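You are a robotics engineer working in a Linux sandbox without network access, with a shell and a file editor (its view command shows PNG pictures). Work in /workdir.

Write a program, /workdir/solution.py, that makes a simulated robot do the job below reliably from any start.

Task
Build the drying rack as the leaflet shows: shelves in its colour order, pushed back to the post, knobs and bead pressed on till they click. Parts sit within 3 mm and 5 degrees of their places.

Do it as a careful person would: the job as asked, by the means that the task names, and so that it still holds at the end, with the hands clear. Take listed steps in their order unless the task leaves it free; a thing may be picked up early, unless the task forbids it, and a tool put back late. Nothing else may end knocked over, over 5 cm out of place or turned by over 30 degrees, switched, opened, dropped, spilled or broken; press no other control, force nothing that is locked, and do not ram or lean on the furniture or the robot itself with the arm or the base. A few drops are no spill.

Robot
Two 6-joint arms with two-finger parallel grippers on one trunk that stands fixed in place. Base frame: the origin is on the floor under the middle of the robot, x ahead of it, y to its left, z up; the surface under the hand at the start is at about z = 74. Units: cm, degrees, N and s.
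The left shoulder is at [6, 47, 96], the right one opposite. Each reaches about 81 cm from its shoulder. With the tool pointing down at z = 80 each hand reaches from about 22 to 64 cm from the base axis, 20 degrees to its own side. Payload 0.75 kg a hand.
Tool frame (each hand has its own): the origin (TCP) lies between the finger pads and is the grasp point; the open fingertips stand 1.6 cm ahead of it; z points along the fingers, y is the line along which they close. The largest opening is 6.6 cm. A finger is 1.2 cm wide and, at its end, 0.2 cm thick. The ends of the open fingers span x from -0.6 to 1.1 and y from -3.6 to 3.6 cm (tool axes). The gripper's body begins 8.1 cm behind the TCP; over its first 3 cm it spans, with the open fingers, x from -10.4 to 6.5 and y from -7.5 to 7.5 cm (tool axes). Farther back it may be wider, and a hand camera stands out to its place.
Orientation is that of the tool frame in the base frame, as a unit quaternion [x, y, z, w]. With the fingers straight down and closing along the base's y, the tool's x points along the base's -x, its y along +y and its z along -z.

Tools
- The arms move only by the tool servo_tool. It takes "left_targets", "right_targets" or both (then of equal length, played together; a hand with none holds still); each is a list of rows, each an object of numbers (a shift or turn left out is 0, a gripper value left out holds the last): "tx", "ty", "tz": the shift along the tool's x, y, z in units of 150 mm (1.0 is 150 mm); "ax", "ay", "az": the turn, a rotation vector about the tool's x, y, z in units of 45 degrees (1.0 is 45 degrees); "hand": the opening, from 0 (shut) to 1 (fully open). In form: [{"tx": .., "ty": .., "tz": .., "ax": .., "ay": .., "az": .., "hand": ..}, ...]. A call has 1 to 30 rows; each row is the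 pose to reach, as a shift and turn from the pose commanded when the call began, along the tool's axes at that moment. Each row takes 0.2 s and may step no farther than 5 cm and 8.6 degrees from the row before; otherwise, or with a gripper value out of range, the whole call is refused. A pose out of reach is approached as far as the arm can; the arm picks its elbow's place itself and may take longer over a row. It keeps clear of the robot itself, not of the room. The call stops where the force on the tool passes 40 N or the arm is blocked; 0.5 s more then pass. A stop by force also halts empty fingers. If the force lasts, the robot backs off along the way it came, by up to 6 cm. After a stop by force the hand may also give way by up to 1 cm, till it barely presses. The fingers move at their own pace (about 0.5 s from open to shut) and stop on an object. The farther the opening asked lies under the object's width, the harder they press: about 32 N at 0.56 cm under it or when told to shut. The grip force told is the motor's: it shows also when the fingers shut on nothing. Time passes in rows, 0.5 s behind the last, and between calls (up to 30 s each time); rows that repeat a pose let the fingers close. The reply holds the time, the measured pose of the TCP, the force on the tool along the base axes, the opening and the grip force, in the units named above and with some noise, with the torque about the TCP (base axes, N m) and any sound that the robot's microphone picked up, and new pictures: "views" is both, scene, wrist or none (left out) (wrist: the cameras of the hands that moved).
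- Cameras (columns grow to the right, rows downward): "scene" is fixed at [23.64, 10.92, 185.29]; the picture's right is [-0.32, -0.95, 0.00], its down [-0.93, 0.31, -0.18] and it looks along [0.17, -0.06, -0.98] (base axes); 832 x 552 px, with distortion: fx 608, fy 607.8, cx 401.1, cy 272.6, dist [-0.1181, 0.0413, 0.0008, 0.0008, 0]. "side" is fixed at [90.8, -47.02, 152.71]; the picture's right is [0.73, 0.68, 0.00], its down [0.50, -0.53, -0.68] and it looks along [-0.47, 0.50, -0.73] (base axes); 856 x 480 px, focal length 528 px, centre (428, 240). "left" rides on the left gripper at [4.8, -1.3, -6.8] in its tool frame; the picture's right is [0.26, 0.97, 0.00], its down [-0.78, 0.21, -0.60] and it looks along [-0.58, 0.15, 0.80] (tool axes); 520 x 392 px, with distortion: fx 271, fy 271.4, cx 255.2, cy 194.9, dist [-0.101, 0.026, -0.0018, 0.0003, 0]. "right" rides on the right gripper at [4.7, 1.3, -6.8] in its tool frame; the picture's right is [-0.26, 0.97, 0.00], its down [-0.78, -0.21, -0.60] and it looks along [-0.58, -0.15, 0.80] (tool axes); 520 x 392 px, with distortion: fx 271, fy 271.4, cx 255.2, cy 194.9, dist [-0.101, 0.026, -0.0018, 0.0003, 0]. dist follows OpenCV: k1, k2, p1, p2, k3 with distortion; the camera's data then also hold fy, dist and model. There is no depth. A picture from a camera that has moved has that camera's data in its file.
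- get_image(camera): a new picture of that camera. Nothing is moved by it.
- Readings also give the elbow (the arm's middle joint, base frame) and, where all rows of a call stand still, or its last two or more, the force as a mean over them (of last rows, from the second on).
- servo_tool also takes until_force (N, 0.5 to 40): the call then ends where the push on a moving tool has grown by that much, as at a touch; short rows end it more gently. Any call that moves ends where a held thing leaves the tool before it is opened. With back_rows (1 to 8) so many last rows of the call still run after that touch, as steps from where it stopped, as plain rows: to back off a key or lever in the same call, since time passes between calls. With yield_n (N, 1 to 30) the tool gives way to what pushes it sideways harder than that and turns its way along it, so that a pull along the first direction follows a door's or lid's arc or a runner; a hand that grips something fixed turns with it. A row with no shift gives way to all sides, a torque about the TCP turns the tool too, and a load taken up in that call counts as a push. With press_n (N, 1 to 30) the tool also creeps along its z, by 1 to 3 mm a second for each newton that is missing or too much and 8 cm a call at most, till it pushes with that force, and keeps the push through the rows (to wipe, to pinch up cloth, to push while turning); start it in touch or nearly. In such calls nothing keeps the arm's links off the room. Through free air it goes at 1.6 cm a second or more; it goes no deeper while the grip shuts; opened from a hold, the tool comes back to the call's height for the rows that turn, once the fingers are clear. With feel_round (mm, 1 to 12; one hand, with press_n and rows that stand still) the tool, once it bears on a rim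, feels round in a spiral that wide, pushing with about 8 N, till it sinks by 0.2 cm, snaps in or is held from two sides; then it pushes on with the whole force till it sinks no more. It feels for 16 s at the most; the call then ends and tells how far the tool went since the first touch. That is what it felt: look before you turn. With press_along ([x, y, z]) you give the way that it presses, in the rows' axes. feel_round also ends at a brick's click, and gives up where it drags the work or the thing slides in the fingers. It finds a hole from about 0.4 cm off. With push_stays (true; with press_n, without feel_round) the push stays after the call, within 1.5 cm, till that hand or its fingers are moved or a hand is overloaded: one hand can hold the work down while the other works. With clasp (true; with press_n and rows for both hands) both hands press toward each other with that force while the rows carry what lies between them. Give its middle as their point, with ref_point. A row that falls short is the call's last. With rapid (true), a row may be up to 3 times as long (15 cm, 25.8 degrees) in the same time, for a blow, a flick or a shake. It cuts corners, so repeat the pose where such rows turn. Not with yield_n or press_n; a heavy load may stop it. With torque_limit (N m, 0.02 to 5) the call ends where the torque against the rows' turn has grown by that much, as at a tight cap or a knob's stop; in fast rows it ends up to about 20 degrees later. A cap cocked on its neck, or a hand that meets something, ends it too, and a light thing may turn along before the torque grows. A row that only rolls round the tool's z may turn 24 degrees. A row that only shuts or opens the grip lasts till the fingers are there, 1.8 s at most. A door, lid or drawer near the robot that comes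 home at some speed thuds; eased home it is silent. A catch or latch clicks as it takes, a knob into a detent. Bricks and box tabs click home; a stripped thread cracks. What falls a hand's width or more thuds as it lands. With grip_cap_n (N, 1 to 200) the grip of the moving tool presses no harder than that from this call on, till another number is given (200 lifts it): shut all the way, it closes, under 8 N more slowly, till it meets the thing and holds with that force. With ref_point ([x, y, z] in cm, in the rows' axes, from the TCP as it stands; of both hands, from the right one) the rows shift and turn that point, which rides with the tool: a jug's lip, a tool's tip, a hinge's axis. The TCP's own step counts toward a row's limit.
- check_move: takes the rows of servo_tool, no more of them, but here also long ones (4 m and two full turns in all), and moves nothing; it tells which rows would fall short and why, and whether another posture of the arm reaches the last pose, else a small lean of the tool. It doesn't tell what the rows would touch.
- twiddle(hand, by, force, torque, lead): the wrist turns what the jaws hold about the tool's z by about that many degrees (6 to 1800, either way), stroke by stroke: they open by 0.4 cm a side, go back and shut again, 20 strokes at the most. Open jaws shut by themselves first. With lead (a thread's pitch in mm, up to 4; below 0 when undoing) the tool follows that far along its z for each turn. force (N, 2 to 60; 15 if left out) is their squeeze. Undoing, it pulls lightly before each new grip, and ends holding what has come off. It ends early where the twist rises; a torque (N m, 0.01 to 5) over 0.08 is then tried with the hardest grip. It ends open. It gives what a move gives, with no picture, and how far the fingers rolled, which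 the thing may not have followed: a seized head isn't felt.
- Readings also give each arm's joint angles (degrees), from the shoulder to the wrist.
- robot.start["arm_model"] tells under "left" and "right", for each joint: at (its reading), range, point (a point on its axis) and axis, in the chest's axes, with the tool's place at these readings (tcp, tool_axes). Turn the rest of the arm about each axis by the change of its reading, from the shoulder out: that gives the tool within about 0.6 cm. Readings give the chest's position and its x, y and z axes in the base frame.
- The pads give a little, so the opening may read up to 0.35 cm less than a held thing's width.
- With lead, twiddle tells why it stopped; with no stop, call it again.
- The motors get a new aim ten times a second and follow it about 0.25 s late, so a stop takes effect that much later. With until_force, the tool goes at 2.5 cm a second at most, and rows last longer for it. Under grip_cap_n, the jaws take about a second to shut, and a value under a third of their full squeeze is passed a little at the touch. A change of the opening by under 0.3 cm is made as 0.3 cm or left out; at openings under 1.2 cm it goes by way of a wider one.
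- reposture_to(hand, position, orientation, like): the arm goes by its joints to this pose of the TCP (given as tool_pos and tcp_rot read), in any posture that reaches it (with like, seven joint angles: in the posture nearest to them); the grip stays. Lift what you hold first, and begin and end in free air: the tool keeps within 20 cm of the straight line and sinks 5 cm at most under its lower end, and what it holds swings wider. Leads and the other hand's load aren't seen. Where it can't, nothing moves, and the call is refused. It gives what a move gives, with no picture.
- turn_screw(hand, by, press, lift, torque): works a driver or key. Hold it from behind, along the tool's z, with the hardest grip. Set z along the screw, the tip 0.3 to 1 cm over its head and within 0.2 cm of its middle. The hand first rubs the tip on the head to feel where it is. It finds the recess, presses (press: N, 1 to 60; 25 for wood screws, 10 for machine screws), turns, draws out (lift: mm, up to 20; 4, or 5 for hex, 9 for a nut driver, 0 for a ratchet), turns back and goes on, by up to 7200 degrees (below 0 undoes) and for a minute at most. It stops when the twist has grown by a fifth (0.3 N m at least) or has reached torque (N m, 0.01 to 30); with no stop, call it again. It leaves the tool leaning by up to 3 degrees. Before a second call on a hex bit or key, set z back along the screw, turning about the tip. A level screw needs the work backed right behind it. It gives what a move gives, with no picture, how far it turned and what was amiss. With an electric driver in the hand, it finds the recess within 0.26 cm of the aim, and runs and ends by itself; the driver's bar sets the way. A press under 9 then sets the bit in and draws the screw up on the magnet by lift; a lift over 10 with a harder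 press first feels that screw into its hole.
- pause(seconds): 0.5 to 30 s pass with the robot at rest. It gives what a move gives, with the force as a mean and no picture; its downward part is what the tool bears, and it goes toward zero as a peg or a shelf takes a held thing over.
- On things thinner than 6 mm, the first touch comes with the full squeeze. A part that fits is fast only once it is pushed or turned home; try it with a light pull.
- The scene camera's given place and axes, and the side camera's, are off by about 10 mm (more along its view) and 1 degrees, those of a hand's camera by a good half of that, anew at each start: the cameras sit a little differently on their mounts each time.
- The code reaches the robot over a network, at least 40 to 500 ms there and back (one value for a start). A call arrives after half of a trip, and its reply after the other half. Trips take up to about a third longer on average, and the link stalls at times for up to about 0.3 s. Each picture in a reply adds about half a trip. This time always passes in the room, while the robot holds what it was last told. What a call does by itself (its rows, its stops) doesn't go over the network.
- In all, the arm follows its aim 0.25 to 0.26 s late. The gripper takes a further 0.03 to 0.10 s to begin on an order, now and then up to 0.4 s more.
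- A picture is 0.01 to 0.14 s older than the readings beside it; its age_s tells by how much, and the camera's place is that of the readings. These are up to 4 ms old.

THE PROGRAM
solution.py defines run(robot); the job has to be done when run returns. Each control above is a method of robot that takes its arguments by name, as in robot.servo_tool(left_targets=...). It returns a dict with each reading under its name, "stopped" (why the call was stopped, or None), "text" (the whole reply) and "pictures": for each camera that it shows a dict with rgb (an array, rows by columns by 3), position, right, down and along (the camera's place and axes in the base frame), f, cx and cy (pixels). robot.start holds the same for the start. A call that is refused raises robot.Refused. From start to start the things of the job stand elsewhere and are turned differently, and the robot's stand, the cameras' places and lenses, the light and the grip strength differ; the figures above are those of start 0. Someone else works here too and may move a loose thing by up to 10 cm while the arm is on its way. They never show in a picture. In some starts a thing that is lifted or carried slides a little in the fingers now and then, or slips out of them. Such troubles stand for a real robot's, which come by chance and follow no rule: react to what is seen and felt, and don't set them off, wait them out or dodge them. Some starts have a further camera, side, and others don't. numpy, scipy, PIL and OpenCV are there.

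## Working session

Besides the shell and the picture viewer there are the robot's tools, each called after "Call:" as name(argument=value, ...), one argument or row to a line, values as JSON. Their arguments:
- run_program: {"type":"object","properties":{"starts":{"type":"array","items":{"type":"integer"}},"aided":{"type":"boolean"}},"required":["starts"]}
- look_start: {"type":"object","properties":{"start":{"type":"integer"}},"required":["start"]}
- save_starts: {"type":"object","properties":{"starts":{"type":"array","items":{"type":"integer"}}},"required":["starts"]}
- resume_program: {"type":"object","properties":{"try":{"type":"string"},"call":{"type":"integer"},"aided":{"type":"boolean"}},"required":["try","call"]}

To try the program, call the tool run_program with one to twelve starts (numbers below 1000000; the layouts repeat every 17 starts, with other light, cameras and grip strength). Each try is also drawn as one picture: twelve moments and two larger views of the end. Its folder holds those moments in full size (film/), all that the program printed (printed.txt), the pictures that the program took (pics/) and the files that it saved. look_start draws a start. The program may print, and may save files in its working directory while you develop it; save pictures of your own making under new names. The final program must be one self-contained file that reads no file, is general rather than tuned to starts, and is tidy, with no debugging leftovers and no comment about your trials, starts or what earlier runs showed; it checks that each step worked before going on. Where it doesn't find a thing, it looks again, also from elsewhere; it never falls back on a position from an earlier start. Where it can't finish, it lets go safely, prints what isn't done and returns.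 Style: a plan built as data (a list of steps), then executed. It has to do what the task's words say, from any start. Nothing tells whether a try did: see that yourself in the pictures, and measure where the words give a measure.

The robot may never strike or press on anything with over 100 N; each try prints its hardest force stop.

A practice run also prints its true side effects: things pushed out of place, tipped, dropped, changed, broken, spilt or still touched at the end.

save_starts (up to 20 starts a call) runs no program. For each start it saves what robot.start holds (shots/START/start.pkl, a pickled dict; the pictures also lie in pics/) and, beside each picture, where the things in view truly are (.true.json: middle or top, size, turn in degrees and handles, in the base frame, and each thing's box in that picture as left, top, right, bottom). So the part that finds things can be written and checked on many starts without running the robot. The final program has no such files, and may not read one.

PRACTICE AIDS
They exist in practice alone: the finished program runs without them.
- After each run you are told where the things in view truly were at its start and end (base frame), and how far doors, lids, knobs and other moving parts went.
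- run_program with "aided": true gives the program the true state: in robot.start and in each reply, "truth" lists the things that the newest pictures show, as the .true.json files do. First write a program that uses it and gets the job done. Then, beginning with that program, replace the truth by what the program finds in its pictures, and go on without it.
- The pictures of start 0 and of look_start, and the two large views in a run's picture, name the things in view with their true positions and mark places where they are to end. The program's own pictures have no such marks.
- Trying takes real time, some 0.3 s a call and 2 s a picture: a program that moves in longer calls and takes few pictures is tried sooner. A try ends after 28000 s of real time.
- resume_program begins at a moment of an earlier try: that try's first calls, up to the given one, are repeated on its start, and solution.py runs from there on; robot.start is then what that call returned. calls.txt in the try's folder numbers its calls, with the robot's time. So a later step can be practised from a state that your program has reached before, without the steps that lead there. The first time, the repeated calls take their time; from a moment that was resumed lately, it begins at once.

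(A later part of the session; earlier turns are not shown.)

```bash
cd /workdir; cat src/e_parts.py src/f_belief.py
```

```text
# ------------------------------------------------------------------ the kit
# The rack's frame is that of its base: x to the right, y to the back, z up from the base's top.

TABLE = 74.0
BOARD, BOARD_HALF = 0.6, (15.0, 16.5)
BASE = (8.8, 7.6, 2.0)
SLOT_X, SLOT_Y, POST_Y = 6.1, -0.8, 5.63
TENON, PANEL_TOP, EAR_HOLE, EAR_TOP = 1.6, 15.0, 18.2, 19.9
PLATE = 0.43
RAILS = [1.28 + 3.5 * level for level in range(4)]
POST = (0.595, 15.0)
POST_DEPTH = 1.8
ROD_HEAD, ROD_LENGTH, ROD_TIP = 1.7, 14.7, 1.0
SHELF_HALF, SHELF_HIGH, TONGUE_END, PEG_Y, PEG_TOP = 5.75, 0.82, -10.32, -8.84, 1.77
KNOB = (1.05, 0.9)
BEAD = (1.1, 1.0)


@dataclass
class Grip:
    """The tool's pose in a thing's frame, the width between the fingers, and how much it is disliked."""
    tool: np.ndarray
    width: float
    cost: float


@dataclass
class Kind:
    """What is known of a sort of thing; turns are the ways in which it is like itself."""
    shape: Shape
    boxes: Boxes
    grips: list = ()
    turns: list = (np.eye(4),)
    rests: list = (np.eye(4),)


def grips(point, across, way, width, tilts, cost=0.0, flips=(1, -1)):
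    """Pinches whose fingertips reach a point along a way, tilted about the line between them."""
    found = []
    for tilt in tilts:
        tip = np.array(point, float) - np.multiply(way, 0.49 * abs(math.sin(tilt * DEG)))
        for flip in flips:
            tool = frame(tip, rot(np.multiply(across, tilt * DEG)) @ way, np.multiply(across, flip))
            found.append(Grip(tool @ shift(-0.38, 0, -TIP), width, cost + (tilt / 45) ** 2))
    return found


SPINS = [turn(EZ, a * DEG) for a in range(0, 360, 15)]
LYING = turn(EX, 90 * DEG)
UPSIDE_DOWN = turn(EX, np.pi)


def base_kind():
    x, y, high = BASE
    a, b, front, back = SLOT_X - 0.483, SLOT_X + 0.483, SLOT_Y - 3.04, SLOT_Y + 3.04
    spans = [(-x, x, -y, front, -high, 0), (-x, x, back, y, -high, 0), (-a, a, front, back, -high, 0),
             (b, x, front, back, -high, 0), (-x, -b, front, back, -high, 0)]
    shape = Shape([box(*s) for s in spans], rims=[((0, POST_Y, 0), EZ, 0.615)])
    walls = [g for side in (-1, 1)
             for g in grips((side * (b + x) / 2, SLOT_Y, -0.85), EX, -EZ, x - b, range(-45, 46, 15))]
    return Kind(shape, Boxes.of((-x, x, -y, y, -high, 0)), walls, rests=[shift(z=high)])


def panel_kind(inward):
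    """A side panel whose rails lie toward +x (inward 1) or -x."""
    t, face = PLATE, inward * (PLATE + 0.8)
    ear = Solid([(a * (t - c), b * (1.6 - c), z) for a in (-1, 1) for b in (-1, 1)
                 for c, z in ((0, PANEL_TOP), (0, EAR_TOP - 0.2), (0.18, EAR_TOP))])
    rails = [Solid([(x, y, top - down) for x in (inward * t, face)
                    for y, down in ((-5.5, 0.7), (-5.5, 0.3), (-4.85, 0), (5.5, 0), (5.5, 0.7))]) for top in RAILS]
    plate, tenon = (-t, t, -5.5, 5.5, 0, PANEL_TOP), (-t, t, -2.98, 2.98, -TENON, 0)
    foot = Solid([(a * (t - c), b * (2.98 - c), z) for a in (-1, 1) for b in (-1, 1)
                  for c, z in ((0, 0), (0, 0.2 - TENON), (0.18, -TENON))])
    shape = Shape([box(*plate), foot, ear] + rails, rims=[((x, 0, EAR_HOLE), EX, 0.58) for x in (-t, t)])
    boxes = Boxes.of(plate, tenon, (-t, t, -1.6, 1.6, PANEL_TOP, EAR_TOP),
                     *[(inward * t, face, -5.5, 5.5, top - 0.7, top) for top in RAILS])
    return Kind(shape, boxes, grips((0, 0, EAR_HOLE - 1.9), EX, -EZ, 2 * t, range(-50, 51, 10)),
                rests=[shift(z=t) @ turn(EY, -inward * 90 * DEG)])


def post_kind():
    r, length = POST
    pinches = [g for deep, cost in ((2.4, 0.0), (1.2, 0.5))
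               for g in grips((0, 0, length - deep), EX, -EZ, 2 * r, range(0, 57, 8), cost)]
    return Kind(Shape([drum(r, 0, length, bevel=0.1)]), Boxes.of((-r, r, -r, r, 0, length)), pinches, SPINS,
                [shift(z=r) @ LYING])


def yoke_kind():
    a, b, h = SLOT_X - 0.5, SLOT_X + 0.5, PLATE
    spans = [(-8, 8, -2.6, -1.64, -h, h), (-8, 8, 1.64, 2.6, -h, h), (-a, a, -1.64, 1.64, -h, h),
             (b, 8, -1.64, 1.64, -h, h), (-8, -b, -1.64, 1.64, -h, h)]
    pinches = [g for x, cost in ((0, 0.0), (4.0, 0.8))
               for g in grips((x, 0, -h - 0.25), EY, -EZ, 5.2, range(-40, 41, 10), cost)]
    return Kind(Shape([box(*s) for s in spans]), Boxes.of((-8, 8, -2.6, 2.6, -h, h)), pinches,
                [np.eye(4), turn(EZ, np.pi), UPSIDE_DOWN, turn(EY, np.pi)], [shift(z=h)])


def rod_kind():
    """The rod lies along z, with the underside of its head at the origin."""
    shape = Shape([drum(1.095, -ROD_HEAD, 0, bevel=0.2), drum(0.495, 0, ROD_LENGTH - ROD_TIP),
                   drum(0.376, ROD_LENGTH - ROD_TIP, ROD_LENGTH, bevel=0.1)])
    boxes = Boxes.of((-1, 1, -1, 1, -ROD_HEAD, 0), (-0.47, 0.47, -0.47, 0.47, 0, ROD_LENGTH))
    return Kind(shape, boxes, grips((0, -0.7, -0.85), EX, -EY, 2.11, range(-50, 11, 10), flips=(1,)), SPINS,
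                [shift(z=1.1) @ turn(EX, 92.5 * DEG)])


def shelf_kind():
    w, l, h = 5.555, SHELF_HALF, SHELF_HIGH
    inner = l - 0.94
    back = Solid([(a * (w - dx), l - dy, z) for a in (-1, 1) for z in (0, h)
                  for dx, dy in ((0, 0.94), (0, 0.475), (0.41, 0))])
    outline = [(1.69, -l)] + [(0.94 + 0.75 * math.cos(a), TONGUE_END + 0.75 - 0.75 * math.sin(a))
                              for a in np.arange(4) * np.pi / 6]
    solids = [box(-w, w, -l, -inner, 0, h), back, box(-w, 0.97 - w, -inner, inner, 0, h),
              box(w - 0.97, w, -inner, inner, 0, h), drum(0.39, h, PEG_TOP, 0, PEG_Y),
              Solid([(a * x, y, z) for x, y in outline for a in (-1, 1) for z in (0, h)])]
    solids += [box(k * 1.71 - 0.54, k * 1.71 + 0.54, -inner, inner, 0, 0.33) for k in range(-2, 3)]
    boxes = Boxes.of((-w, w, -l, l, 0, h), (-1.69, 1.69, TONGUE_END, -l, 0, h),
                     (-0.39, 0.39, PEG_Y - 0.39, PEG_Y + 0.39, h, PEG_TOP))
    pinches = [g for y, cost in ((-8.8, 0.0), (-7.5, 0.1))
               for g in grips((0, y, 0.12), EX, -EZ, 3.38, (-16, -8, 0, 4, 8, 12, 16, 24, 32), cost)]
    return Kind(Shape(solids), boxes, pinches)


def knob_kind():
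    """The knob stands along z with its hole below."""
    r, h = KNOB
    pinches = (grips((0, 0, 0.4 - h), EX, -EZ, 2 * r, (0, 10, 20, 30, 40, 48))
               + grips((0, 0, h - 0.4), EX, EZ, 2 * r, (40, 50)))
    return Kind(Shape([drum(r, -h, h, bevel=0.2)]), Boxes.of((-r, r, -r, r, -h, h)), pinches, SPINS,
                [shift(z=h), shift(z=r) @ LYING, shift(z=h) @ UPSIDE_DOWN])


def bead_kind():
    """The bead's hole opens toward -z."""
    r, h = BEAD
    return Kind(Shape([drum(r, -h, h, bevel=0.2)], rims=[((0, 0, -h), EZ, 0.5)]), Boxes.of((-r, r, -r, r, -h, h)),
                grips((0, -0.42, 0.1), EX, -EY, 2 * r, (-45, 0, 20, 30, 38, 45)), SPINS,
                [shift(z=r) @ LYING, shift(z=h), shift(z=h) @ UPSIDE_DOWN])


def board_kind(side):
    """A board that the kit is laid out on, with the holders of its parts."""
    (w, l), x = BOARD_HALF, -12.5 * side
    span = (-w, w, -l, l, 0, BOARD)
    holders = [(x - 1.6, x + 1.6, 5.2, 14.8, 0, 2.2)] + {
        1: [(10, 13, 5, 8, 0, 2.0), (-0.5, 0.5, 11.3, 14.9, 0, 2.0), (6.5, 7.5, 11.3, 14.9, 0, 2.0)],
        -1: [(-5.2, -4.2, 10.4, 15.2, 0, 1.5), (0.2, 1.2, 10.4, 15.2, 0, 1.5), (-12.4, -10.6, 4.8, 7.4, 0, 0.95)]}[side]
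    return Kind(Shape([box(*span)]), Boxes.of(span, *holders))


COLOURS = ("blue", "green", "yellow", "red")
BOARDS = ("left board", "right board")
SHELF_KIND, KNOB_KIND = shelf_kind(), knob_kind()
KINDS = {"base": base_kind(), "left panel": panel_kind(1), "right panel": panel_kind(-1), "post": post_kind(),
         "yoke": yoke_kind(), "rod": rod_kind(), "bead": bead_kind(),
         "left board": board_kind(1), "right board": board_kind(-1),
         **{c + " shelf": SHELF_KIND for c in COLOURS}, **{c + " knob": KNOB_KIND for c in COLOURS}}
# ------------------------------------------------------------ what is where


def spread(cm, degrees):
    """Covariance of a pose from its standard deviations, each one number or three."""
    return np.diag(np.r_[np.ones(3) * cm, np.ones(3) * degrees * DEG] ** 2)


def twice(R):
    return np.kron(np.eye(2), R)


def lever(arm):
    """How the nudge of a frame shows at a point that rides with it, so far from its origin."""
    L = np.eye(6)
    L[:3, 3:] = -skew(arm)
    return L


class Belief:
    """A Kalman filter over the errors of both arms and the poses of cameras and things.

    Each camera and thing is a frame whose pose is kept relative to its parent: the room (None),
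    a hand or another thing.
    """

    JOINT_ERRORS = np.array([1.0, 1.3, 1.5, 1.8, 2.0, 1.8, 0.4]) * DEG
    BUILD_ERRORS = np.r_[[0.1] * 3, [0.3 * DEG] * 2, [0.2] * 3]
    DRIFT = np.r_[[0.06] * 3, [0.17 * DEG] * 3]

    def __init__(self):
        self.cov = np.zeros((0, 0))
        self.slots, self.local, self.parent, self.errors, self.joints = {}, {}, {}, {}, {}
        for hand in SIDE:
            sigma = np.r_[self.JOINT_ERRORS, self.BUILD_ERRORS, self.DRIFT]
            self.errors[hand] = np.zeros(len(sigma))
            self.reserve(hand, np.diag(sigma ** 2))

    def reserve(self, name, cov):
        if name not in self.slots:
            self.slots[name] = slice(len(self.cov), len(self.cov) + len(cov))
            self.cov = np.pad(self.cov, (0, len(cov)))
        slot = self.slots[name]
        self.cov[slot], self.cov[:, slot] = 0, 0
        self.cov[slot, slot] = cov

    def put(self, name, T, cov, parent=None):
        self.reserve(name, cov)
        self.local[name], self.parent[name] = T, parent

    def loosen(self, name, cov):
        """Allow for the thing having moved; cov is along its parent's axes."""
        self.cov[self.slots[name], self.slots[name]] += cov

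    def arm_moved(self, hand, q):
        """Take new joint readings; what the model of the errors leaves out fades with the way gone."""
        if hand in self.joints:
            kept = math.exp(-(norm((q - self.joints[hand]) * [1.5, 1.5, 1, 0.6, 0.8, 0.5]) / 0.9))
            stop = self.slots[hand].stop
            drift = slice(stop - 6, stop)
            self.errors[hand][-6:] *= kept
            self.cov[drift] *= kept
            self.cov[:, drift] *= kept
            self.cov[drift, drift] += np.diag(self.DRIFT ** 2) * (1 - kept * kept)
        self.joints[hand] = q

    def error_terms(self, hand, q):
        """How the errors turn the joints, and how the rest of them nudge the tool."""
        by_joint = np.c_[np.eye(6), np.eye(6)[2] * (math.sin(q[1] + q[2]) * 2 - 1.5)]
        T, rest = forward(hand, q), np.zeros((6, 14))
        rest[:3, :3], rest[3:, 3:5], rest[:3, 5:8], rest[:, 8:] = T[:3, :3], T[:3, :2], np.eye(3), np.eye(6)
        return by_joint, rest

    def reading_for(self, hand, T, near):
        """The joint readings at which the tool truly is at T, or None if it cannot get there."""
        by_joint, rest = self.error_terms(hand, near)
        errors = self.errors[hand]
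        q = inverse(hand, nudge(T, -rest @ errors[7:]), near)
        return None if q is None else q - by_joint @ errors[:7]

    def world(self, name):
        """The pose of a frame in the room, and its change with each number of the filter."""
        J = np.zeros((6, len(self.cov)))
        if name is None:
            return np.eye(4), J
        if name in SIDE:
            by_joint, rest = self.error_terms(name, self.joints[name])
            q = self.joints[name] + by_joint @ self.errors[name][:7]
            J[:, self.slots[name]] = np.c_[jacobian(name, q) @ by_joint, rest]
            return nudge(forward(name, q), rest @ self.errors[name][7:]), J
        P, J = self.world(self.parent[name])
        T = P @ self.local[name]
        J = lever(T[:3, 3] - P[:3, 3]) @ J
        J[:, self.slots[name]] += twice(P[:3, :3])
        return T, J

    def relative(self, origin, name):
        (A, JA), (B, JB) = self.world(origin), self.world(name)
        return inv(A) @ B, twice(A[:3, :3].T) @ (JB - lever(B[:3, 3] - A[:3, 3]) @ JA)

    def pose(self, name, origin=None):
        return self.relative(origin, name)[0]

    def doubt(self, name, origin=None):
        J = self.relative(origin, name)[1]
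        return J @ self.cov @ J.T

    def attach(self, name, parent):
        """From now on the thing rides with another parent."""
        T, J = self.relative(parent, name)
        change = np.eye(len(self.cov))
        change[self.slots[name]] = J
        self.cov = change @ self.cov @ change.T
        self.local[name], self.parent[name] = T, parent

    def learn(self, origin, name, information, pull):
        """Take a measurement of a relative pose: pull is its information times its offset from the belief."""
        J = self.relative(origin, name)[1]
        gain = self.cov @ J.T @ np.linalg.inv(np.eye(6) + information @ J @ self.cov @ J.T)
        self.cov -= gain @ information @ J @ self.cov
        self.cov = (self.cov + self.cov.T) / 2
        change = gain @ pull
        for key, slot in self.slots.items():
            if key in SIDE:
                self.errors[key] += change[slot]
            else:
                self.local[key] = nudge(self.local[key], change[slot])

    def assume(self, origin, name, T, cov):
        """Take it that the thing lies at T, as nearly as cov tells."""
        information = np.linalg.inv(cov)
        self.learn(origin, name, information, information @ offset(self.pose(name, origin), T))

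    def rides(self, name, other):
        """Whether the frame is the other one or rides with it."""
        return name == other or (name in self.parent and self.rides(self.parent[name], other))

    def holder(self, name):
        """The hand that the thing rides with, if any."""
        return next((hand for hand in SIDE if self.rides(name, hand)), None)
```

```bash
cd /workdir; cat src/h_arms.py src/g_space.py
```

```text
# ------------------------------------------------------------ moving the arms

STIFFNESS = np.array([130.0, 210.0, 220.0, 80.0, 120.0, 20.0]) * 100
PLAY = np.array([0.11, 1.05, 0.33, 0.12, 0.14, 0.14]) * DEG
JITTER = np.array([0.06, 0.08, 0.12, 0.11, 0.14, 0.14]) * DEG
LOCK = 1.4 * DEG
FINGERTIP = np.array([0.38, 0, TIP])


class Trouble(Exception):
    """A step did not go as it should; it may be tried again."""


class Lead:
    """How far one arm's command is ahead of its joints.

    Friction holds a joint until the command leads it by its play. Lead and play are learnt from each free move.
    """

    def __init__(self):
        self.now, self.play = np.zeros(6), PLAY.copy()
        self.cov = np.zeros((6, 2, 2))
        self.cov[:, 1, 1] = (0.2 * PLAY) ** 2
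        self.forget()

    def forget(self):
        self.now = np.zeros(6)
        self.cov[:, 0, 0], self.cov[:, 0, 1], self.cov[:, 1, 0] = (0.7 * DEG) ** 2, 0, 0

    def commands(self, q, targets, take_up):
        """The commands that take the joints through the targets, and the way each joint goes last."""
        lead, way, commands = np.clip(self.now, -1.4 * self.play, 1.4 * self.play), np.zeros(6), []
        if all(abs(target[1] - q[1]) < 0.012 * DEG for target in targets):
            lead[1] = np.clip(lead[1], -0.3 * DEG, 0.3 * DEG)
        for target in targets:
            moves = np.abs(target - q) > 0.012 * DEG
            way = np.where(moves, np.sign(target - q), way)
            before, lead = lead, np.where(moves, way * self.play, lead)
            if take_up and abs(lead[1] - before[1]) > 0.8 * DEG:
                commands.append(q + before + 0.85 * (lead - before))
            q = np.where(moves, target, q)
            commands.append(q + lead)
        return commands, way

    def learn(self, way, travel):
        self.cov[:, 0, 0] += (0.02 * DEG) ** 2 + (0.008 * norm(travel)) ** 2
        self.cov[:, 1, 1] += (min(0.1 * norm(travel), 0.12) * PLAY) ** 2
        for j in np.flatnonzero(way):
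            row = np.array([1.0, -way[j]])
            error = way[j] * self.play[j] - self.now[j]
            variance = row @ self.cov[j] @ row + JITTER[j] ** 2 * (1 + 20 * norm(travel))
            gain = self.cov[j] @ row / max(variance, error ** 2 / 6)
            change = gain * error
            self.cov[j] -= np.outer(gain, row @ self.cov[j])
            self.now[j] += change[0]
            self.play[j] = np.clip(self.play[j] + change[1], 0.5 * PLAY[j], 1.6 * PLAY[j])


class Arms:
    """Both arms, told where the tool is truly to be."""

    def __init__(self, robot, belief):
        self.robot, self.belief = robot, belief
        self.lead = {hand: Lead() for hand in SIDE}
        self.opening = {}
        self.read(robot.start)

    def read(self, reply):
        self.reply = reply
        for hand in SIDE:
            self.read_tool(hand, tool_of(reply, hand), joints_of(reply, hand))
            self.opening[hand] = reply[hand + "_grip_width"]
        return reply

    def read_tool(self, hand, T, rough):
        q = inverse(hand, T, rough)
        q = rough if q is None or np.abs(q - rough).max() > 1.5 * DEG else q
        if hand in self.belief.joints:
            self.lead[hand].now -= q - self.belief.joints[hand]
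        self.belief.arm_moved(hand, q)

    def tool(self, hand):
        return self.belief.pose(hand)

    def posture(self, hand):
        q = inverse(hand, self.tool(hand), self.belief.joints[hand])
        return self.belief.joints[hand] if q is None else q

    def play(self, targets, openings=None, free=True, hold=1):
        """Take the joints of one or both arms through target readings in one call, then hold for some rows."""
        arguments, rapid, ways = {}, False, {}
        before = dict(self.belief.joints)
        for hand, path in targets.items():
            lead = self.lead[hand]
            commands, ways[hand] = lead.commands(before[hand], path, len(targets) == 1 and len(path) < 14)
            commands += commands[-1:] * hold
            poses = [forward(hand, q) for q in [before[hand] + lead.now] + commands]
            rapid |= any(cm > 4.9 or angle > 8.4 * DEG for cm, angle in map(gap, poses, poses[1:]))
            steps = [inv(poses[0]) @ T for T in poses[1:]]
            rows = [dict(zip(("tx", "ty", "tz", "ax", "ay", "az"), map(float, np.r_[D[:3, 3] / 15, w / (45 * DEG)])))
                    for D, w in zip(steps, unwrapped_turns(steps))]
            if openings and openings.get(hand) is not None:
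                rows[0]["hand"] = float(np.clip(openings[hand] / OPEN, 0, 1))
            arguments[hand + "_targets"] = rows
            lead.now = commands[-1] - before[hand]
        if rapid:
            arguments["rapid"] = True
        try:
            reply = self.read(self.robot.servo_tool(**arguments))
        except self.robot.Refused as refusal:
            for hand in targets:
                self.lead[hand].forget()
            raise Trouble("the move was refused: %s" % refusal) from refusal
        for hand in targets:
            if reply["stopped"] or any(key.startswith(hand) and "reach" in key for key in reply):
                self.lead[hand].forget()
            elif free:
                self.lead[hand].learn(ways[hand], np.abs(self.belief.joints[hand] - before[hand]))
        if reply["stopped"]:
            raise Trouble("the move was stopped: " + str(reply["stopped"]))
        return reply

    def reading(self, hand, T, near):
        q = self.belief.reading_for(hand, T, near)
        if q is None or (q < JOINT_LOW).any() or (q > JOINT_HIGH).any():
            raise Trouble("out of the %s arm's reach" % hand)
        return q

    def readings(self, hand, poses, point=None, axis=None):
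        """The joint readings for tool poses.

        If only a point of the tool has to be exact, or an axis through it, the tool rather leans
        a little than stir the stiff shoulder.
        """
        found = [self.belief.joints[hand]]
        for T in poses:
            found.append(self.reading(hand, T, found[-1]))
        turns = [found[0][1] - q[1] for q in found[1:]]
        if point is not None and np.abs(turns).max() < LOCK:
            weights = np.eye(6)
            weights[3:, 3:] = 4 * np.eye(3) if axis is None else 8 * np.eye(3) - 7 * np.outer(axis, axis)
            for q, T, back in zip(found[1:], poses, turns):
                J = weights @ lever(T[:3, :3] @ point) @ jacobian(hand, q)
                q += np.insert(np.linalg.lstsq(np.delete(J, 1, 1), -J[:, 1] * back, rcond=None)[0], 1, back)
        return found[1:]

    def follow(self, hand, postures, opening=None, pace=1.0):
        """Go through postures by straight joint moves, easing into and out of each."""
        path = []
        for a, b in zip(postures, postures[1:]):
            poses = forward(hand, np.linspace(a, b, 7))
            cm, angle = 6 * np.max(list(map(gap, poses, poses[1:])), axis=0)
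            count = int(max(cm / 5.0, angle / (11 * DEG), np.abs(b - a).max() / (12 * DEG)) / pace) + 2
            t = np.arange(1, count + 1) / count
            path += [a + (b - a) * k for k in t - 0.08 * np.sin(2 * np.pi * t)]
        path = [self.reading(hand, forward(hand, q), q) for q in path]
        self.run(hand, path, opening, hold=2)

    def run(self, hand, path, opening=None, free=True, hold=1):
        """Play target readings, in as many calls as they need."""
        parts = np.array_split(np.array(path), (len(path) - 1) // 27 + 1)
        for k, part in enumerate(parts):
            last = k == len(parts) - 1
            self.play({hand: list(part)}, {hand: opening}, free and last, hold * last)

    def line(self, hand, goal, step=2.0, opening=None, free=True, point=None):
        """Take the tool straight to a pose, so many cm a row."""
        start = self.tool(hand)
        cm, angle = gap(start, goal)
        count = int(max(cm / step, angle / (6 * DEG))) + 1
        poses = [blend(start, goal, (k + 1) / count) for k in range(count)]
        self.run(hand, self.readings(hand, poses, point), opening, free)

    def miss(self, hand, goal, point):
        """How far a point that rides with the tool is from where it would be at the goal."""
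        return apply(goal, point) - apply(self.tool(hand), point)

    def settle(self, hand, goal, point, way, within, tries=3):
        """Correct the tool in free air until a point that rides with it lies on a line along a way."""
        for _ in range(tries):
            miss = self.miss(hand, goal, point)
            if norm(miss - 0.75 * way * (way @ miss)) < within:
                break
            self.line(hand, moved(goal, way * min(0.1, max(0.0, -way @ miss))), point=point)

    def pressing(self, hand, goal, point, force):
        """Target readings with which a point of the tool presses with a force once the tool is at the goal."""
        q = self.readings(hand, [goal], point)[0]
        arm = goal[:3, :3] @ np.asarray(point, float)
        return q + jacobian(hand, q).T @ np.r_[force, np.cross(arm, force)] / STIFFNESS

    def grip(self, hand, opening):
        """Open or shut the fingers, and tell where they have stopped."""
        row = {"hand": float(np.clip(opening / OPEN, 0, 1))}
        self.read(self.robot.servo_tool(**{hand + "_targets": [row]}))
        return self.opening[hand]


def unwrapped_turns(steps):
    """Rotation vectors of the steps, each as near as may be to the one before."""
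    last = np.zeros(3)
    for D in steps:
        w = rotvec(D[:3, :3])
        other = w * (1 - 2 * np.pi / max(norm(w), 1e-9))
        last = w if norm(w - last) <= norm(other - last) else other
        yield last
# ------------------------------------------------------- room for the arms

PLATFORM = 83.6
FURNITURE = Boxes.join([Boxes.of((18, 110, -90, 90, 60, TABLE)),
                        Boxes.of((-40, 18, -75, 75, 60, PLATFORM), margin=0.5),
                        Boxes.of((-22, -8, -6, 6, 83, 190), margin=1.0)])
POSTURE_LOW = np.array([-120, -70, 22, -168, 10, -171]) * DEG
POSTURE_HIGH = np.array([120, 67, 168, 168, 120, 171]) * DEG
SAFE_GAP = 2.0


def postures_for(hand, poses):
    """Joint angles for tool poses, and whether they keep well within the joints' ranges."""
    q, reached = solve(hand, np.asarray(poses))
    return q, reached & ((q > POSTURE_LOW) & (q < POSTURE_HIGH)).all(-1)


def posture(hand, T):
    q, good = postures_for(hand, T)
    return q if good else None


def line_postures(hand, poses):
    """The postures for lines of tool poses, and whether each can be had, following on those before it."""
    q, good = postures_for(hand, poses)
    good[..., 1:] &= np.abs(np.diff(q, axis=-2)).max(-1) < 2.0
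    return q, np.logical_and.accumulate(good, -1)


def strain(q):
    """How awkward postures are: nearly stretched, near a limit or with the wrist nearly straight."""
    slack = np.minimum(q - POSTURE_LOW, POSTURE_HIGH - q) / (np.array([20, 12, 28, 60, 25, 15]) * DEG)
    return np.maximum(1 - slack, 0) ** 2 @ [1, 1, 3, 1, 2, 1.5] + 0.15 * q[..., 3] ** 2


def arm_boxes(hand, q, opening):
    T = forward(hand, q)
    return Boxes.join([finger_boxes(opening).at(T), HAND_BODY.at(T), link_boxes(hand, [q])])


class Space:
    """What one arm has to keep clear of.

    The fingers may touch the things in touch; load is what rides with the tool, as boxes in its frame.
    """

    def __init__(self, hand, opening, obstacles, touch=(), load=None):
        self.hand, self.fingers, self.load = hand, finger_boxes(opening), load
        self.obstacles = Boxes.join(obstacles)
        self.all = Boxes.join([self.obstacles, *touch])

    def rooms(self, postures):
        """For each posture, how much room is left to the fingers, the hand's body, the links and the load."""
        poses = forward(self.hand, np.array(postures))
        sets = [(self.fingers.at(poses), self.obstacles), (HAND_BODY.at(poses), self.all),
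                (link_boxes(self.hand, postures), self.all)]
        if self.load is not None:
            sets.append((self.load.at(poses), self.all))
        return np.array([boxes.room(others).reshape(len(poses), -1).min(1) for boxes, others in sets])

    def room(self, postures):
        return self.rooms(postures).min(0)

    def route(self, start, goal):
        """Postures from start to goal, such that the straight joint moves between them are clear."""
        rng = np.random.default_rng(0)
        nodes = [start, goal] + [q for end in (start, goal) for q in self.ways_out(end)]
        ends = self.room([start, goal]) - 0.15
        for least, gain, more in ((SAFE_GAP, 0.12, 0), (SAFE_GAP, 0.12, 25), (1.4, 0.05, 25), (0.8, 0, 40)):
            for _ in range(more):
                q = start + (goal - start) * rng.uniform() + rng.normal(size=6) * [0.4, 0.3, 0.3, 0.3, 0.3, 0.5]
                nodes.append(np.clip(q - [0, 0.3, 0, 0, 0, 0], POSTURE_LOW, POSTURE_HIGH))
            free = nodes[:2] + [q for q, room in zip(nodes[2:], self.room(nodes[2:])) if room >= least]

            def clear(i, j):
                size = joint_way(free[i], free[j])
                t = np.linspace(0, 1, int(size / 2.0) + 3)
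                need = np.full(len(t), least)
                for node, way in ((i, t), (j, 1 - t)):
                    if node < 2:
                        need = np.minimum(need, ends[node] + gain * size * way)
                return (self.room(free[i] + t[:, None] * (free[j] - free[i])) >= need).all()

            path = shortest_path(joint_way(np.array(free)[:, None], np.array(free)) + 8, clear)
            if path:
                return [free[i] for i in path]
        return None

    def ways_out(self, q):
        """Postures above, behind and nearer to the shoulder than the given one."""
        T = forward(self.hand, q)
        inward, back = unit((shoulder(self.hand) - T[:3, 3]) * [1, 1, 0]), -T[:3, 2]
        steps = [EZ * 4, EZ * 10, EZ * 18 + inward * 5, back * 3, back * 7, back * 4 + EZ * 3, inward * 8 + EZ * 3,
                 inward * 3 + EZ * 4, inward * 16 + EZ * 12]
        found, good = postures_for(self.hand, moved(T, steps))
        raised = [np.clip(q + np.array([0, -a, a * b, 0, a * (1 - b), 0]) * DEG, POSTURE_LOW, POSTURE_HIGH)
                  for a, b in ((6, 0), (18, 0), (40, 0.4))]
        return list(found[good]) + raised


def joint_way(a, b):
    """About how far the hand goes between two postures."""
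    return np.linalg.norm((a - b) * [50, 50, 42, 22, 24, 15], axis=-1)


def shortest_path(lengths, clear=lambda i, j: True):
    """The shortest chain of nodes from the first to the second whose links are clear, tested as needed."""
    lengths, tested = np.array(lengths, float), set()
    while True:
        far, before = dijkstra(lengths, indices=0, return_predecessors=True)
        if not np.isfinite(far[1]):
            return None
        path = [1]
        while path[0]:
            path.insert(0, before[path[0]])
        for i, j in zip(path, path[1:]):
            if (i, j) not in tested:
                tested.add((i, j))
                if not clear(i, j):
                    lengths[i, j] = lengths[j, i] = np.inf
                    break
        else:
            return path
```

```bash
cd /workdir; cat src/i_eyes.py src/k_hands.py
```

```text
# ------------------------------------------------------------------- seeing

SURE, FAINT = 0.5, 0.38
SHIFTED = spread((0.7, 0.7, 0.15), (2, 2, 7))
SLIPPED = spread((0.9, 0.05, 1.1), (1.5, 8, 1.5))


class Eyes:
    """Fits the things' shapes to pictures and tells the belief."""

    def __init__(self, robot, belief, arms):
        self.robot, self.belief, self.arms = robot, belief, arms
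        self.to_tool = {}
        for camera, picture in robot.start["pictures"].items():
            if camera in SIDE:
                self.to_tool[camera] = inv(camera_pose(picture)) @ tool_of(robot.start, camera)
                mount = find_mount(camera, [(View(picture), arms.opening[camera])])[0]
                belief.put(camera + " camera", mount, spread((0.03, 0.03, 0.06), 0.25), camera)
            else:
                T = camera_pose(picture)
                axes = twice(T[:3, :3])
                belief.put(camera + " camera", T, axes @ spread((1.0, 1.0, 1.8), 1.0) @ axes.T)

    def picture(self, camera):
        picture = self.robot.get_image(camera=camera)["pictures"][camera]
        if camera in SIDE:
            self.arms.read_tool(camera, camera_pose(picture) @ self.to_tool[camera], self.belief.joints[camera])
        return View(picture)

    def screens(self, camera, name):
        """What may stand between a camera and a thing."""
        belief, found = self.belief, []
        back = inv(belief.pose(camera + " camera"))
        for hand in SIDE:
            if hand == camera:
                found += finger_screens(belief.local[hand + " camera"], self.arms.opening[hand])
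            else:
                found.append((arm_boxes(hand, self.arms.posture(hand), self.arms.opening[hand]), back, 0.1))
        return found + [(kind.shape, back @ belief.pose(other), -0.04) for other, kind in KINDS.items()
                        if other in belief.local and not belief.rides(other, name) and other not in BOARDS]

    def shape(self, name):
        """The thing's shape, with all that is joined to it."""
        return Group([(kind.shape, self.belief.pose(other, name)) for other, kind in KINDS.items()
                      if self.belief.rides(other, name)])

    def in_fingers(self, name, cov):
        """The covariance of a held thing's pose that comes of its moving about the fingertips."""
        arm = lever(self.belief.local[name][:3, 3] - FINGERTIP)
        return arm @ cov @ arm.T

    def look(self, camera, *names):
        """Take a picture, and tell which of the things it shows where they are thought to be, or near there."""
        view = self.picture(camera)
        return {name for name in names if self.see(camera, view, name)}

    def see(self, camera, view, name):
        """True if the thing is found, False if it is missing, None if too little of it can be seen."""
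        belief, eye = self.belief, camera + " camera"
        prior, doubt = belief.pose(name, eye), belief.doubt(name, eye)
        axes = twice(belief.pose(belief.parent[name], eye)[:3, :3])
        held = belief.parent[name] in SIDE
        slack = self.in_fingers(name, SLIPPED) if held else SHIFTED
        shape, screens, best = self.shape(name), self.screens(camera, name), None
        for cov in (doubt + spread(0.06, 0.5), doubt + axes @ slack @ axes.T):
            match = fit_shape(view, shape, prior, cov, screens)
            if match is not None and (best is None or match.support > best[0].support + 0.08):
                best = match, cov
            if best is None or best[0].support > SURE + (0.25 if held else 0.12):
                break
        if best is None:
            return None
        match, cov = best
        information, pull = self.measurement(view, match, prior, cov)
        surprise = pull @ np.linalg.lstsq(information + information @ doubt @ information, pull, rcond=1e-9)[0]
        trace("see", camera, name, view, match, prior, surprise)
        if match.support < (FAINT if surprise < 25 else SURE):
            return False
        if surprise > 25:
            belief.loosen(name, slack)
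        belief.learn(eye, name, information, pull)
        return True

    @staticmethod
    def measurement(view, match, prior, cov):
        """What a match tells, allowing for edges that a picture shows a little beside the shape's."""
        middle = match.points.mean(0)
        size, far = match.points.std(0).sum() * 0.8, norm(middle)
        blur = (0.012 + 0.25 * far / view.focal[0]) / size
        axes = lever(match.pose[:3, 3] - middle) @ twice(frame((0, 0, 0), middle, EY)[:3, :3])
        across = 0.008 + 0.0006 * far
        noise = axes @ spread((across, across, far * (blur + 0.001)), 0.08 + 0.6 * blur / DEG) @ axes.T
        damp = np.linalg.inv(np.eye(6) + match.information @ noise)
        pull = (match.information + np.linalg.inv(cov)) @ offset(prior, match.pose)
        return damp @ match.information, damp @ pull


def trace(*what):
    pass
# ------------------------------------------------------- taking and carrying

REST = np.array([30, -18, 112, 0, 80, 0]) * DEG
ASIDE = np.array([88, -16, 112, 0, 80, 0]) * DEG
HOVER = 5.5
SPARE = 1.3
LIFT = 3.0
AWKWARD = 5.0
FLAT = spread((50, 50, 0.03), (0.1, 0.1, 500))


@dataclass
class Hold:
    """How a thing is taken: by which hand and grip, turned how where it lies and where it goes."""
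    name: str
    hand: str
    grip: Grip
    take: np.ndarray
    put: np.ndarray


def backed(T, cm):
    return T @ shift(z=-cm)


def lifted(T):
    return [T, moved(T, EZ * LIFT)]


class Hands:
    """Moves that any step needs: getting about, looking, taking and letting go."""

    def __init__(self, robot):
        self.belief = Belief()
        self.arms = Arms(robot, self.belief)
        self.eyes = Eyes(robot, self.belief, self.arms)
        self.fixed = [FURNITURE]
        self.reserved = Boxes.of()
        self.holds = {}

    def things(self):
        return [name for name in KINDS if name in self.belief.local]

    def boxes(self, name, origin=None):
        return KINDS[name].boxes.at(self.belief.pose(name, origin))

    def held(self, hand):
        return [name for name in self.things() if self.belief.holder(name) == hand]

    def arm(self, hand):
        return Boxes.join([arm_boxes(hand, self.arms.posture(hand), self.arms.opening[hand])]
                          + [self.boxes(name) for name in self.held(hand)])

    def space(self, hand, opening, touch=(), without=(), more=(), alone=False):
        """What the arm has to keep clear of; alone leaves out the other arm and what either holds."""
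        lying = [n for n in self.things() if not self.belief.holder(n) and n not in (*touch, *without)]
        obstacles = self.fixed + [self.boxes(n) for n in lying] + list(more) + ([] if alone else [self.arm(OTHER[hand])])
        load = [] if alone else [self.boxes(n, hand) for n in self.held(hand)]
        return Space(hand, opening, obstacles, [self.boxes(n) for n in touch], Boxes.join(load) if load else None)

    def go(self, hand, q, opening=None):
        """Take the arm to a posture along a clear route."""
        if q is None:
            raise Trouble("out of the %s arm's reach" % hand)
        start = self.arms.posture(hand)
        if joint_way(start, q) < 0.5 and opening is None:
            return
        width = max(self.arms.opening[hand], opening or 0)
        route = self.space(hand, width).route(start, q)
        if route is None and not self.held(OTHER[hand]) and not self.resting(OTHER[hand]):
            self.rest(OTHER[hand])
            route = self.space(hand, width).route(start, q)
        if route is None:
            raise Trouble("no clear way for the %s arm" % hand)
        self.arms.follow(hand, route, opening, 0.8 if self.held(hand) else 1.2)

    def travel(self, hand, goal, opening=None):
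        self.go(hand, posture(hand, goal), opening)

    def rest(self, hand, where=REST):
        self.go(hand, where * [-SIDE[hand], 1, 1, 1, 1, 1])

    def resting(self, hand):
        return any(joint_way(self.arms.posture(hand), q * [-SIDE[hand], 1, 1, 1, 1, 1]) < 4 for q in (REST, ASIDE))

    def sweep(self, hand, poses, opening):
        """The room that an arm takes up at some tool poses."""
        postures = [posture(hand, T) for T in poses]
        return Boxes.join([arm_boxes(hand, q, opening) for q in postures if q is not None])

    def make_way(self, hand, poses):
        """Put the other arm to rest if it stands where this one is to work."""
        if not self.held(OTHER[hand]) and self.arm(OTHER[hand]).room(self.sweep(hand, poses, OPEN)).min() < 2.5:
            self.rest(OTHER[hand])

    def viewpoints(self, hand, points, far, way=None, avoid=(), screens=()):
        """Postures from which the hand's camera sees the points, the best first.

        The first points count most; way is the wanted line of sight.
        """
        points = np.reshape(points, (-1, 3))
        middle, mount = points.mean(0), self.belief.local[hand + " camera"]
        outward = math.atan2(*(middle - shoulder(hand))[1::-1])
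        sight = mount[:3, :3] @ unit([0, -0.3, 1])
        leans = [(0, 0), (20, 180)] + [(tilt, swing) for tilt in (20, 40, 60) for swing in (-50, -25, 0, 25, 50)]
        tilt, swing, roll, cm = np.array([(*lean, roll, cm) for lean in leans for roll in range(0, 360, 20)
                                          for cm in (far, far * 1.3)]).T
        R = about(2, outward + swing * DEG) @ about(1, np.pi - tilt * DEG) @ about(2, roll * DEG)
        found, good = postures_for(hand, pose(middle - R @ mount[:3, 3] - R @ sight * cm[:, None], R))
        costs = 0.5 * strain(found) + joint_way(self.arms.posture(hand), found) / 60 + (cm > far) * 0.4
        costs += 0 if way is None else 6 * (1 - R @ sight @ unit(way))
        order = np.argsort(costs[good])[:160]
        found, costs = found[good][order], costs[good][order]
        if not len(found):
            return []
        room = self.space(hand, OPEN, more=avoid).room(found)
        blocks = Boxes.join([self.boxes(n) for n in self.things() if n not in BOARDS
                             and self.belief.holder(n) is None] + list(screens))
        good = []
        for cost, q, left in zip(costs, found, room):
            if left >= SAFE_GAP:
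                T = forward(hand, q)
                eye = apply(T, mount[:3, 3])
                near = points + unit(eye - points) * 0.6
                hidden = Boxes.join([blocks, finger_boxes(OPEN - 1).at(T), finger_boxes(OPEN).at(T)]).hides(eye, near, -0.05)
                seen = apply(inv(T @ mount), points)
                hidden |= (np.abs(seen[:, :2]) > seen[:, 2:] * [0.85, 0.66]).any(1)
                lost = np.average(hidden, weights=1 / (1.0 + np.arange(len(points))))
                if lost < 0.6:
                    good.append((cost + 8 * lost, q))
        return [q for _, q in sorted(good, key=lambda item: item[0])]

    def watch(self, hand, points, far=18, way=None, avoid=(), screens=()):
        """Take the hand's camera to where it sees the points; False if there is no such place."""
        for q in self.viewpoints(hand, points, far, way, avoid, screens)[:2]:
            try:
                self.go(hand, q, OPEN)
                return True
            except Trouble as trouble:
                trace("note", str(trouble))
        return False

    @staticmethod
    def rate(space, tools):
        """How much each line of tool poses is disliked, without bound if it cannot be had; it is entered at its first."""
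        _, across, down = np.moveaxis(tools[..., 0, 2, :3], -1, 0)
        postures, good = line_postures(space.hand, np.concatenate([backed(tools[..., :1, :, :], HOVER * 0.8), tools], -3))
        strains = strain(postures)
        costs = strains[..., 1] + 0.4 * strains.max(-1) + 6 * np.abs(across)
        good = good[..., -1] & (np.abs(across) < 0.5) & (down < -0.4)
        if good.any():
            rooms = space.rooms(postures[good].reshape(-1, 6)).reshape(3, good.sum(), -1).min(2)
            costs[good] += 2 * np.maximum(0.1 - rooms[0], 0) + 1.2 * np.maximum(1.6 - rooms[1:].min(0), 0) ** 2
            good[good] = rooms.min(0) > 0
        return np.where(good, costs, np.inf)

    def options(self, name, path, hands=tuple(SIDE), more=(), without=()):
        """The ways to hold a thing at path[0] and along the other poses: cost and turn by hand and grip."""
        kind, found = KINDS[name], {}
        opening = min(OPEN, max(grip.width for grip in kind.grips) + SPARE)
        tools = np.array(path) @ (np.array(kind.turns) @ np.array([[grip.tool] for grip in kind.grips]))[:, :, None]
        for hand in hands:
            space = self.space(hand, opening, without=[name, *without], more=more, alone=True)
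            space.all = Boxes.join([space.all, kind.boxes.at(path[0])])
            for number, costs in enumerate(self.rate(space, tools)):
                if np.isfinite(costs.min()):
                    found[hand, number] = costs.min() + kind.grips[number].cost / 2, kind.turns[costs.argmin()]
        return found

    def ground(self, points):
        """The height of the table or board under each point."""
        on = [(np.abs(apply(inv(self.belief.pose(n)), points)[..., :2]) < BOARD_HALF).all(-1)
              for n in BOARDS if n in self.belief.local]
        return TABLE + BOARD * np.any(on, axis=0)

    def spots(self, name):
        """Poses in which the thing can be set down, clear of all else and near to either hand."""
        kind, found = KINDS[name], []
        others = Boxes.join(self.fixed[1:] + [self.reserved] + [self.boxes(n)[int(n in BOARDS):] for n in self.things()
                                                                if not self.belief.rides(n, name)])
        grid = np.array([(x, y, 0) for x in np.arange(30, 58, 2.0) for y in np.arange(-50, 51, 2.0)])
        outline = kind.shape.corners - kind.shape.centre
        for rest in kind.rests:
            spins = len(kind.turns) > 4 and abs(rest[2, 2]) > 0.9
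            for R in [turn(EZ, a * DEG) @ rest for a in range(0, 1 if spins else 360, 45)]:
                under = self.ground(grid[:, None] + (outline + unit(outline) * 0.8) @ R[:3, :3].T)
                middle = apply(R, kind.shape.centre) * [1, 1, 0]
                poses = np.array([moved(R, p - middle + EZ * z) for p, z in zip(grid, under[:, 0])])
                room = kind.boxes.at(poses).room(others).reshape(len(poses), -1).min(1)
                for side in SIDE.values():
                    cost = np.linalg.norm(grid - [40, 16 * side, 0], axis=1) - 6 * room
                    cost[(room < 0.8) | (np.ptp(under, axis=1) > 0)] = np.inf
                    found += [poses[cost.argmin()]] if np.isfinite(cost.min()) else []
        return found

    def choose(self, name, path, hands=tuple(SIDE), more=()):
        """How to take a thing toward path[0], and where to set it down on the way if one hold will not do."""
        places = [self.belief.pose(name), None]
        options = [self.options(name, lifted(places[0])), self.options(name, path, hands, more)]

        def best(i, j):
            return min([(options[i][key][0] + options[j][key][0], key) for key in options[i] if key in options[j]],
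                       default=(np.inf, None))

        if best(0, 1)[0] > AWKWARD and options[0] and options[1]:
            places += self.spots(name)
            options += [self.options(name, lifted(T)) for T in places[2:]]
        stops = shortest_path([[best(i, j)[0] + AWKWARD * 0.7 for j in range(len(places))] for i in range(len(places))])
        if stops is None:
            raise Trouble("no hand can take the %s to its place (%d, %d)" % (name, len(options[0]), len(options[1])))
        hand, number = key = best(0, stops[1])[1]
        take, put = options[0][key][1], options[stops[1]][key][1]
        trace("note", "choice %s %s cost %.1f grip %d stops %d" % (name, hand, best(0, stops[1])[0], number, len(stops)))
        return Hold(name, hand, KINDS[name].grips[number], take, put @ inv(take)), places[stops[1]]

    def take(self, hold):
        """Bring the fingers to a thing, by sight, and shut them on it."""
        name, hand, arms, width = hold.name, hold.hand, self.arms, hold.grip.width

        def goal():
            return self.belief.pose(name) @ hold.take @ hold.grip.tool

        self.make_way(hand, [goal(), backed(goal(), HOVER)])
        for _ in range(3):
            before = goal()
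            self.travel(hand, backed(before, HOVER * 0.8), OPEN)
            if not self.eyes.look(hand, name):
                raise Missing(name)
            if gap(before, goal())[0] < 1.2 and gap(before, goal())[1] < 10 * DEG:
                break
        arms.line(hand, backed(goal(), 3.0), 0.9, min(OPEN, width + self.spare(name)))
        arms.line(hand, backed(goal(), 1.7), 0.7, point=FINGERTIP)
        arms.settle(hand, backed(goal(), 1.6), FINGERTIP, goal()[:3, 2], 0.1)
        arms.line(hand, goal(), 0.6, free=False, point=FINGERTIP)
        trace("miss", "take", arms.miss(hand, goal(), FINGERTIP))
        if 0.35 < norm(arms.miss(hand, goal(), FINGERTIP)) < 0.8:
            arms.line(hand, goal(), 0.3, free=False, point=FINGERTIP)
        if norm(arms.miss(hand, goal(), FINGERTIP)) > 0.45:
            arms.line(hand, backed(goal(), HOVER * 0.8), free=False)
            self.belief.loosen(name, SHIFTED / 4)
            raise Trouble("the fingers did not get down to the " + name)
        arms.settle(hand, goal(), FINGERTIP, goal()[:3, 2], 0.12, 1)
        found = arms.grip(hand, 0)
        trace("note", "grip %s %.2f for %.2f, force %s" % (name, found, width, arms.reply[hand + "_gripper_force"]))
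        if not width - 0.6 < found < width + 0.3:
            arms.grip(hand, width + self.spare(name))
            arms.line(hand, backed(arms.tool(hand), HOVER * 0.8))
            self.belief.loosen(name, SHIFTED)
            raise Trouble("the fingers did not shut on the %s as they should" % name)
        self.holds[name] = hold
        self.belief.attach(name, hand)
        self.belief.loosen(name, self.eyes.in_fingers(name, spread((0.03, 0.1, 0.03), (1.0, 0.7, 1.0))))
        self.centre_in_fingers(name, inv(hold.take @ hold.grip.tool))

    @staticmethod
    def spare(name):
        return 0.55 if name == "base" else SPARE

    def centre_in_fingers(self, name, planned):
        """Shut fingers have the thing midway between them, with its faces along theirs."""
        belief = self.belief
        now = belief.local[name]
        rows = lever(FINGERTIP - now[:3, 3])
        d = rows @ offset(now, planned)
        information = np.diag([0, 1 / 0.03 ** 2, 0, 1 / (0.8 * DEG) ** 2, 0, 1 / (0.8 * DEG) ** 2])
        belief.learn(belief.parent[name], name, rows.T @ information @ rows, rows.T @ information @ d)

    def lift(self, hold):
        """Raise a thing clear of where it lay, and see how it sits in the fingers."""
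        height = self.belief.pose(hold.name)[2, 3] + LIFT
        for _ in range(3):
            rise = height - self.belief.pose(hold.name)[2, 3]
            if rise < 0.6:
                break
            self.arms.line(hold.hand, moved(self.arms.tool(hold.hand), EZ * rise), 0.8, free=False)
            self.eyes.look(hold.hand, hold.name)

    def set_down(self, hold, place):
        """Put a held thing down on the table or a board."""
        hand = hold.hand

        def goal(high):
            return moved(place @ hold.put @ inv(self.belief.local[hold.name]), EZ * high)

        self.make_way(hand, [goal(0), goal(LIFT)])
        self.travel(hand, goal(LIFT))
        self.eyes.look(hand, hold.name)
        self.arms.line(hand, goal(0.8), 0.8)
        self.arms.line(hand, goal(-0.15), 0.3, free=False)
        self.let_go(hold)
        self.belief.loosen(hold.name, spread(0.3, 5))
        self.belief.assume(None, hold.name, place @ hold.put, FLAT)
        self.arms.grip(hand, OPEN)
        if not self.eyes.look(hand, hold.name):
            raise Missing(hold.name)

    def poke(self, name, point, way, depth):
        """Push a thing along a way with the shut fingers, until a point of it has gone so far."""
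        tools = np.array([frame((0, 0, 0), math.sin(tilt) * heading(swing) - math.cos(tilt) * EZ, flip * heading(swing + np.pi / 2))
                          for tilt in np.arange(0, 61, 10) * DEG for swing in np.arange(24) * 15 * DEG for flip in (1, -1)])
        tools = tools[(tools[:, :3, 2] @ way > 0.4) & (np.abs(tools[:, :3, 1] @ way) < 0.4)]
        corners = np.array([finger_point(1, 0, edge) for edge in (0, 1)])
        tips = corners[(way @ tools[:, :3, :3] @ corners.T).argmax(1)]
        tools[:, :3, 3] = -np.einsum("nij,nj->ni", tools[:, :3, :3], tips)

        def lines(shorts):
            return np.stack([moved(tools, apply(self.belief.pose(name), point) - way * d) for d in shorts], 1)

        riders = [other for other in self.things() if self.belief.rides(other, name)]
        costs = {hand: self.rate(self.space(hand, 0, touch=riders, alone=True), lines([1.5, 0])) + 0.05 * joint_way(
            self.arms.posture(hand), postures_for(hand, lines([0])[:, 0])[0]) for hand in SIDE if not self.held(hand)}
        hand = min(costs, key=lambda key: costs[key].min())
        best = costs[hand].argmin()
        if not np.isfinite(costs[hand][best]):
            raise Trouble("no hand can push the " + name)
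        start = lines([2.5])[best, 0]
        self.make_way(hand, [start, backed(start, HOVER)])
        self.travel(hand, moved(start, EZ * 1.5), OPEN)
        self.eyes.look(hand, name)
        self.arms.grip(hand, 0)
        start, near, end = lines([2.5, 0.6, -depth])[best]
        self.arms.line(hand, start, 0.8)
        self.arms.line(hand, near, 0.6, point=tips[best])
        self.arms.line(hand, end, 0.25, free=False, point=tips[best])
        trace("miss", "poke", self.arms.miss(hand, end, tips[best]))
        self.arms.line(hand, moved(start, EZ * 1.5), 0.8, free=False)
        self.arms.grip(hand, OPEN)
        return hand

    def let_go(self, hold, parent=None):
        """Open the fingers and draw them back."""
        name, hand = hold.name, hold.hand
        del self.holds[name]
        self.belief.attach(name, parent)
        self.belief.loosen(name, spread(0.08, 1.0))
        self.arms.grip(hand, min(OPEN, self.arms.opening[hand] + self.spare(name) + 0.1))
        self.arms.line(hand, backed(self.arms.tool(hand), HOVER * 0.75), 1.0, free=False)


class Missing(Trouble):
    """A thing is not where it was thought to be."""

    def __init__(self, name):
        super().__init__("the %s is not where it was" % name)
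        self.name = name
```

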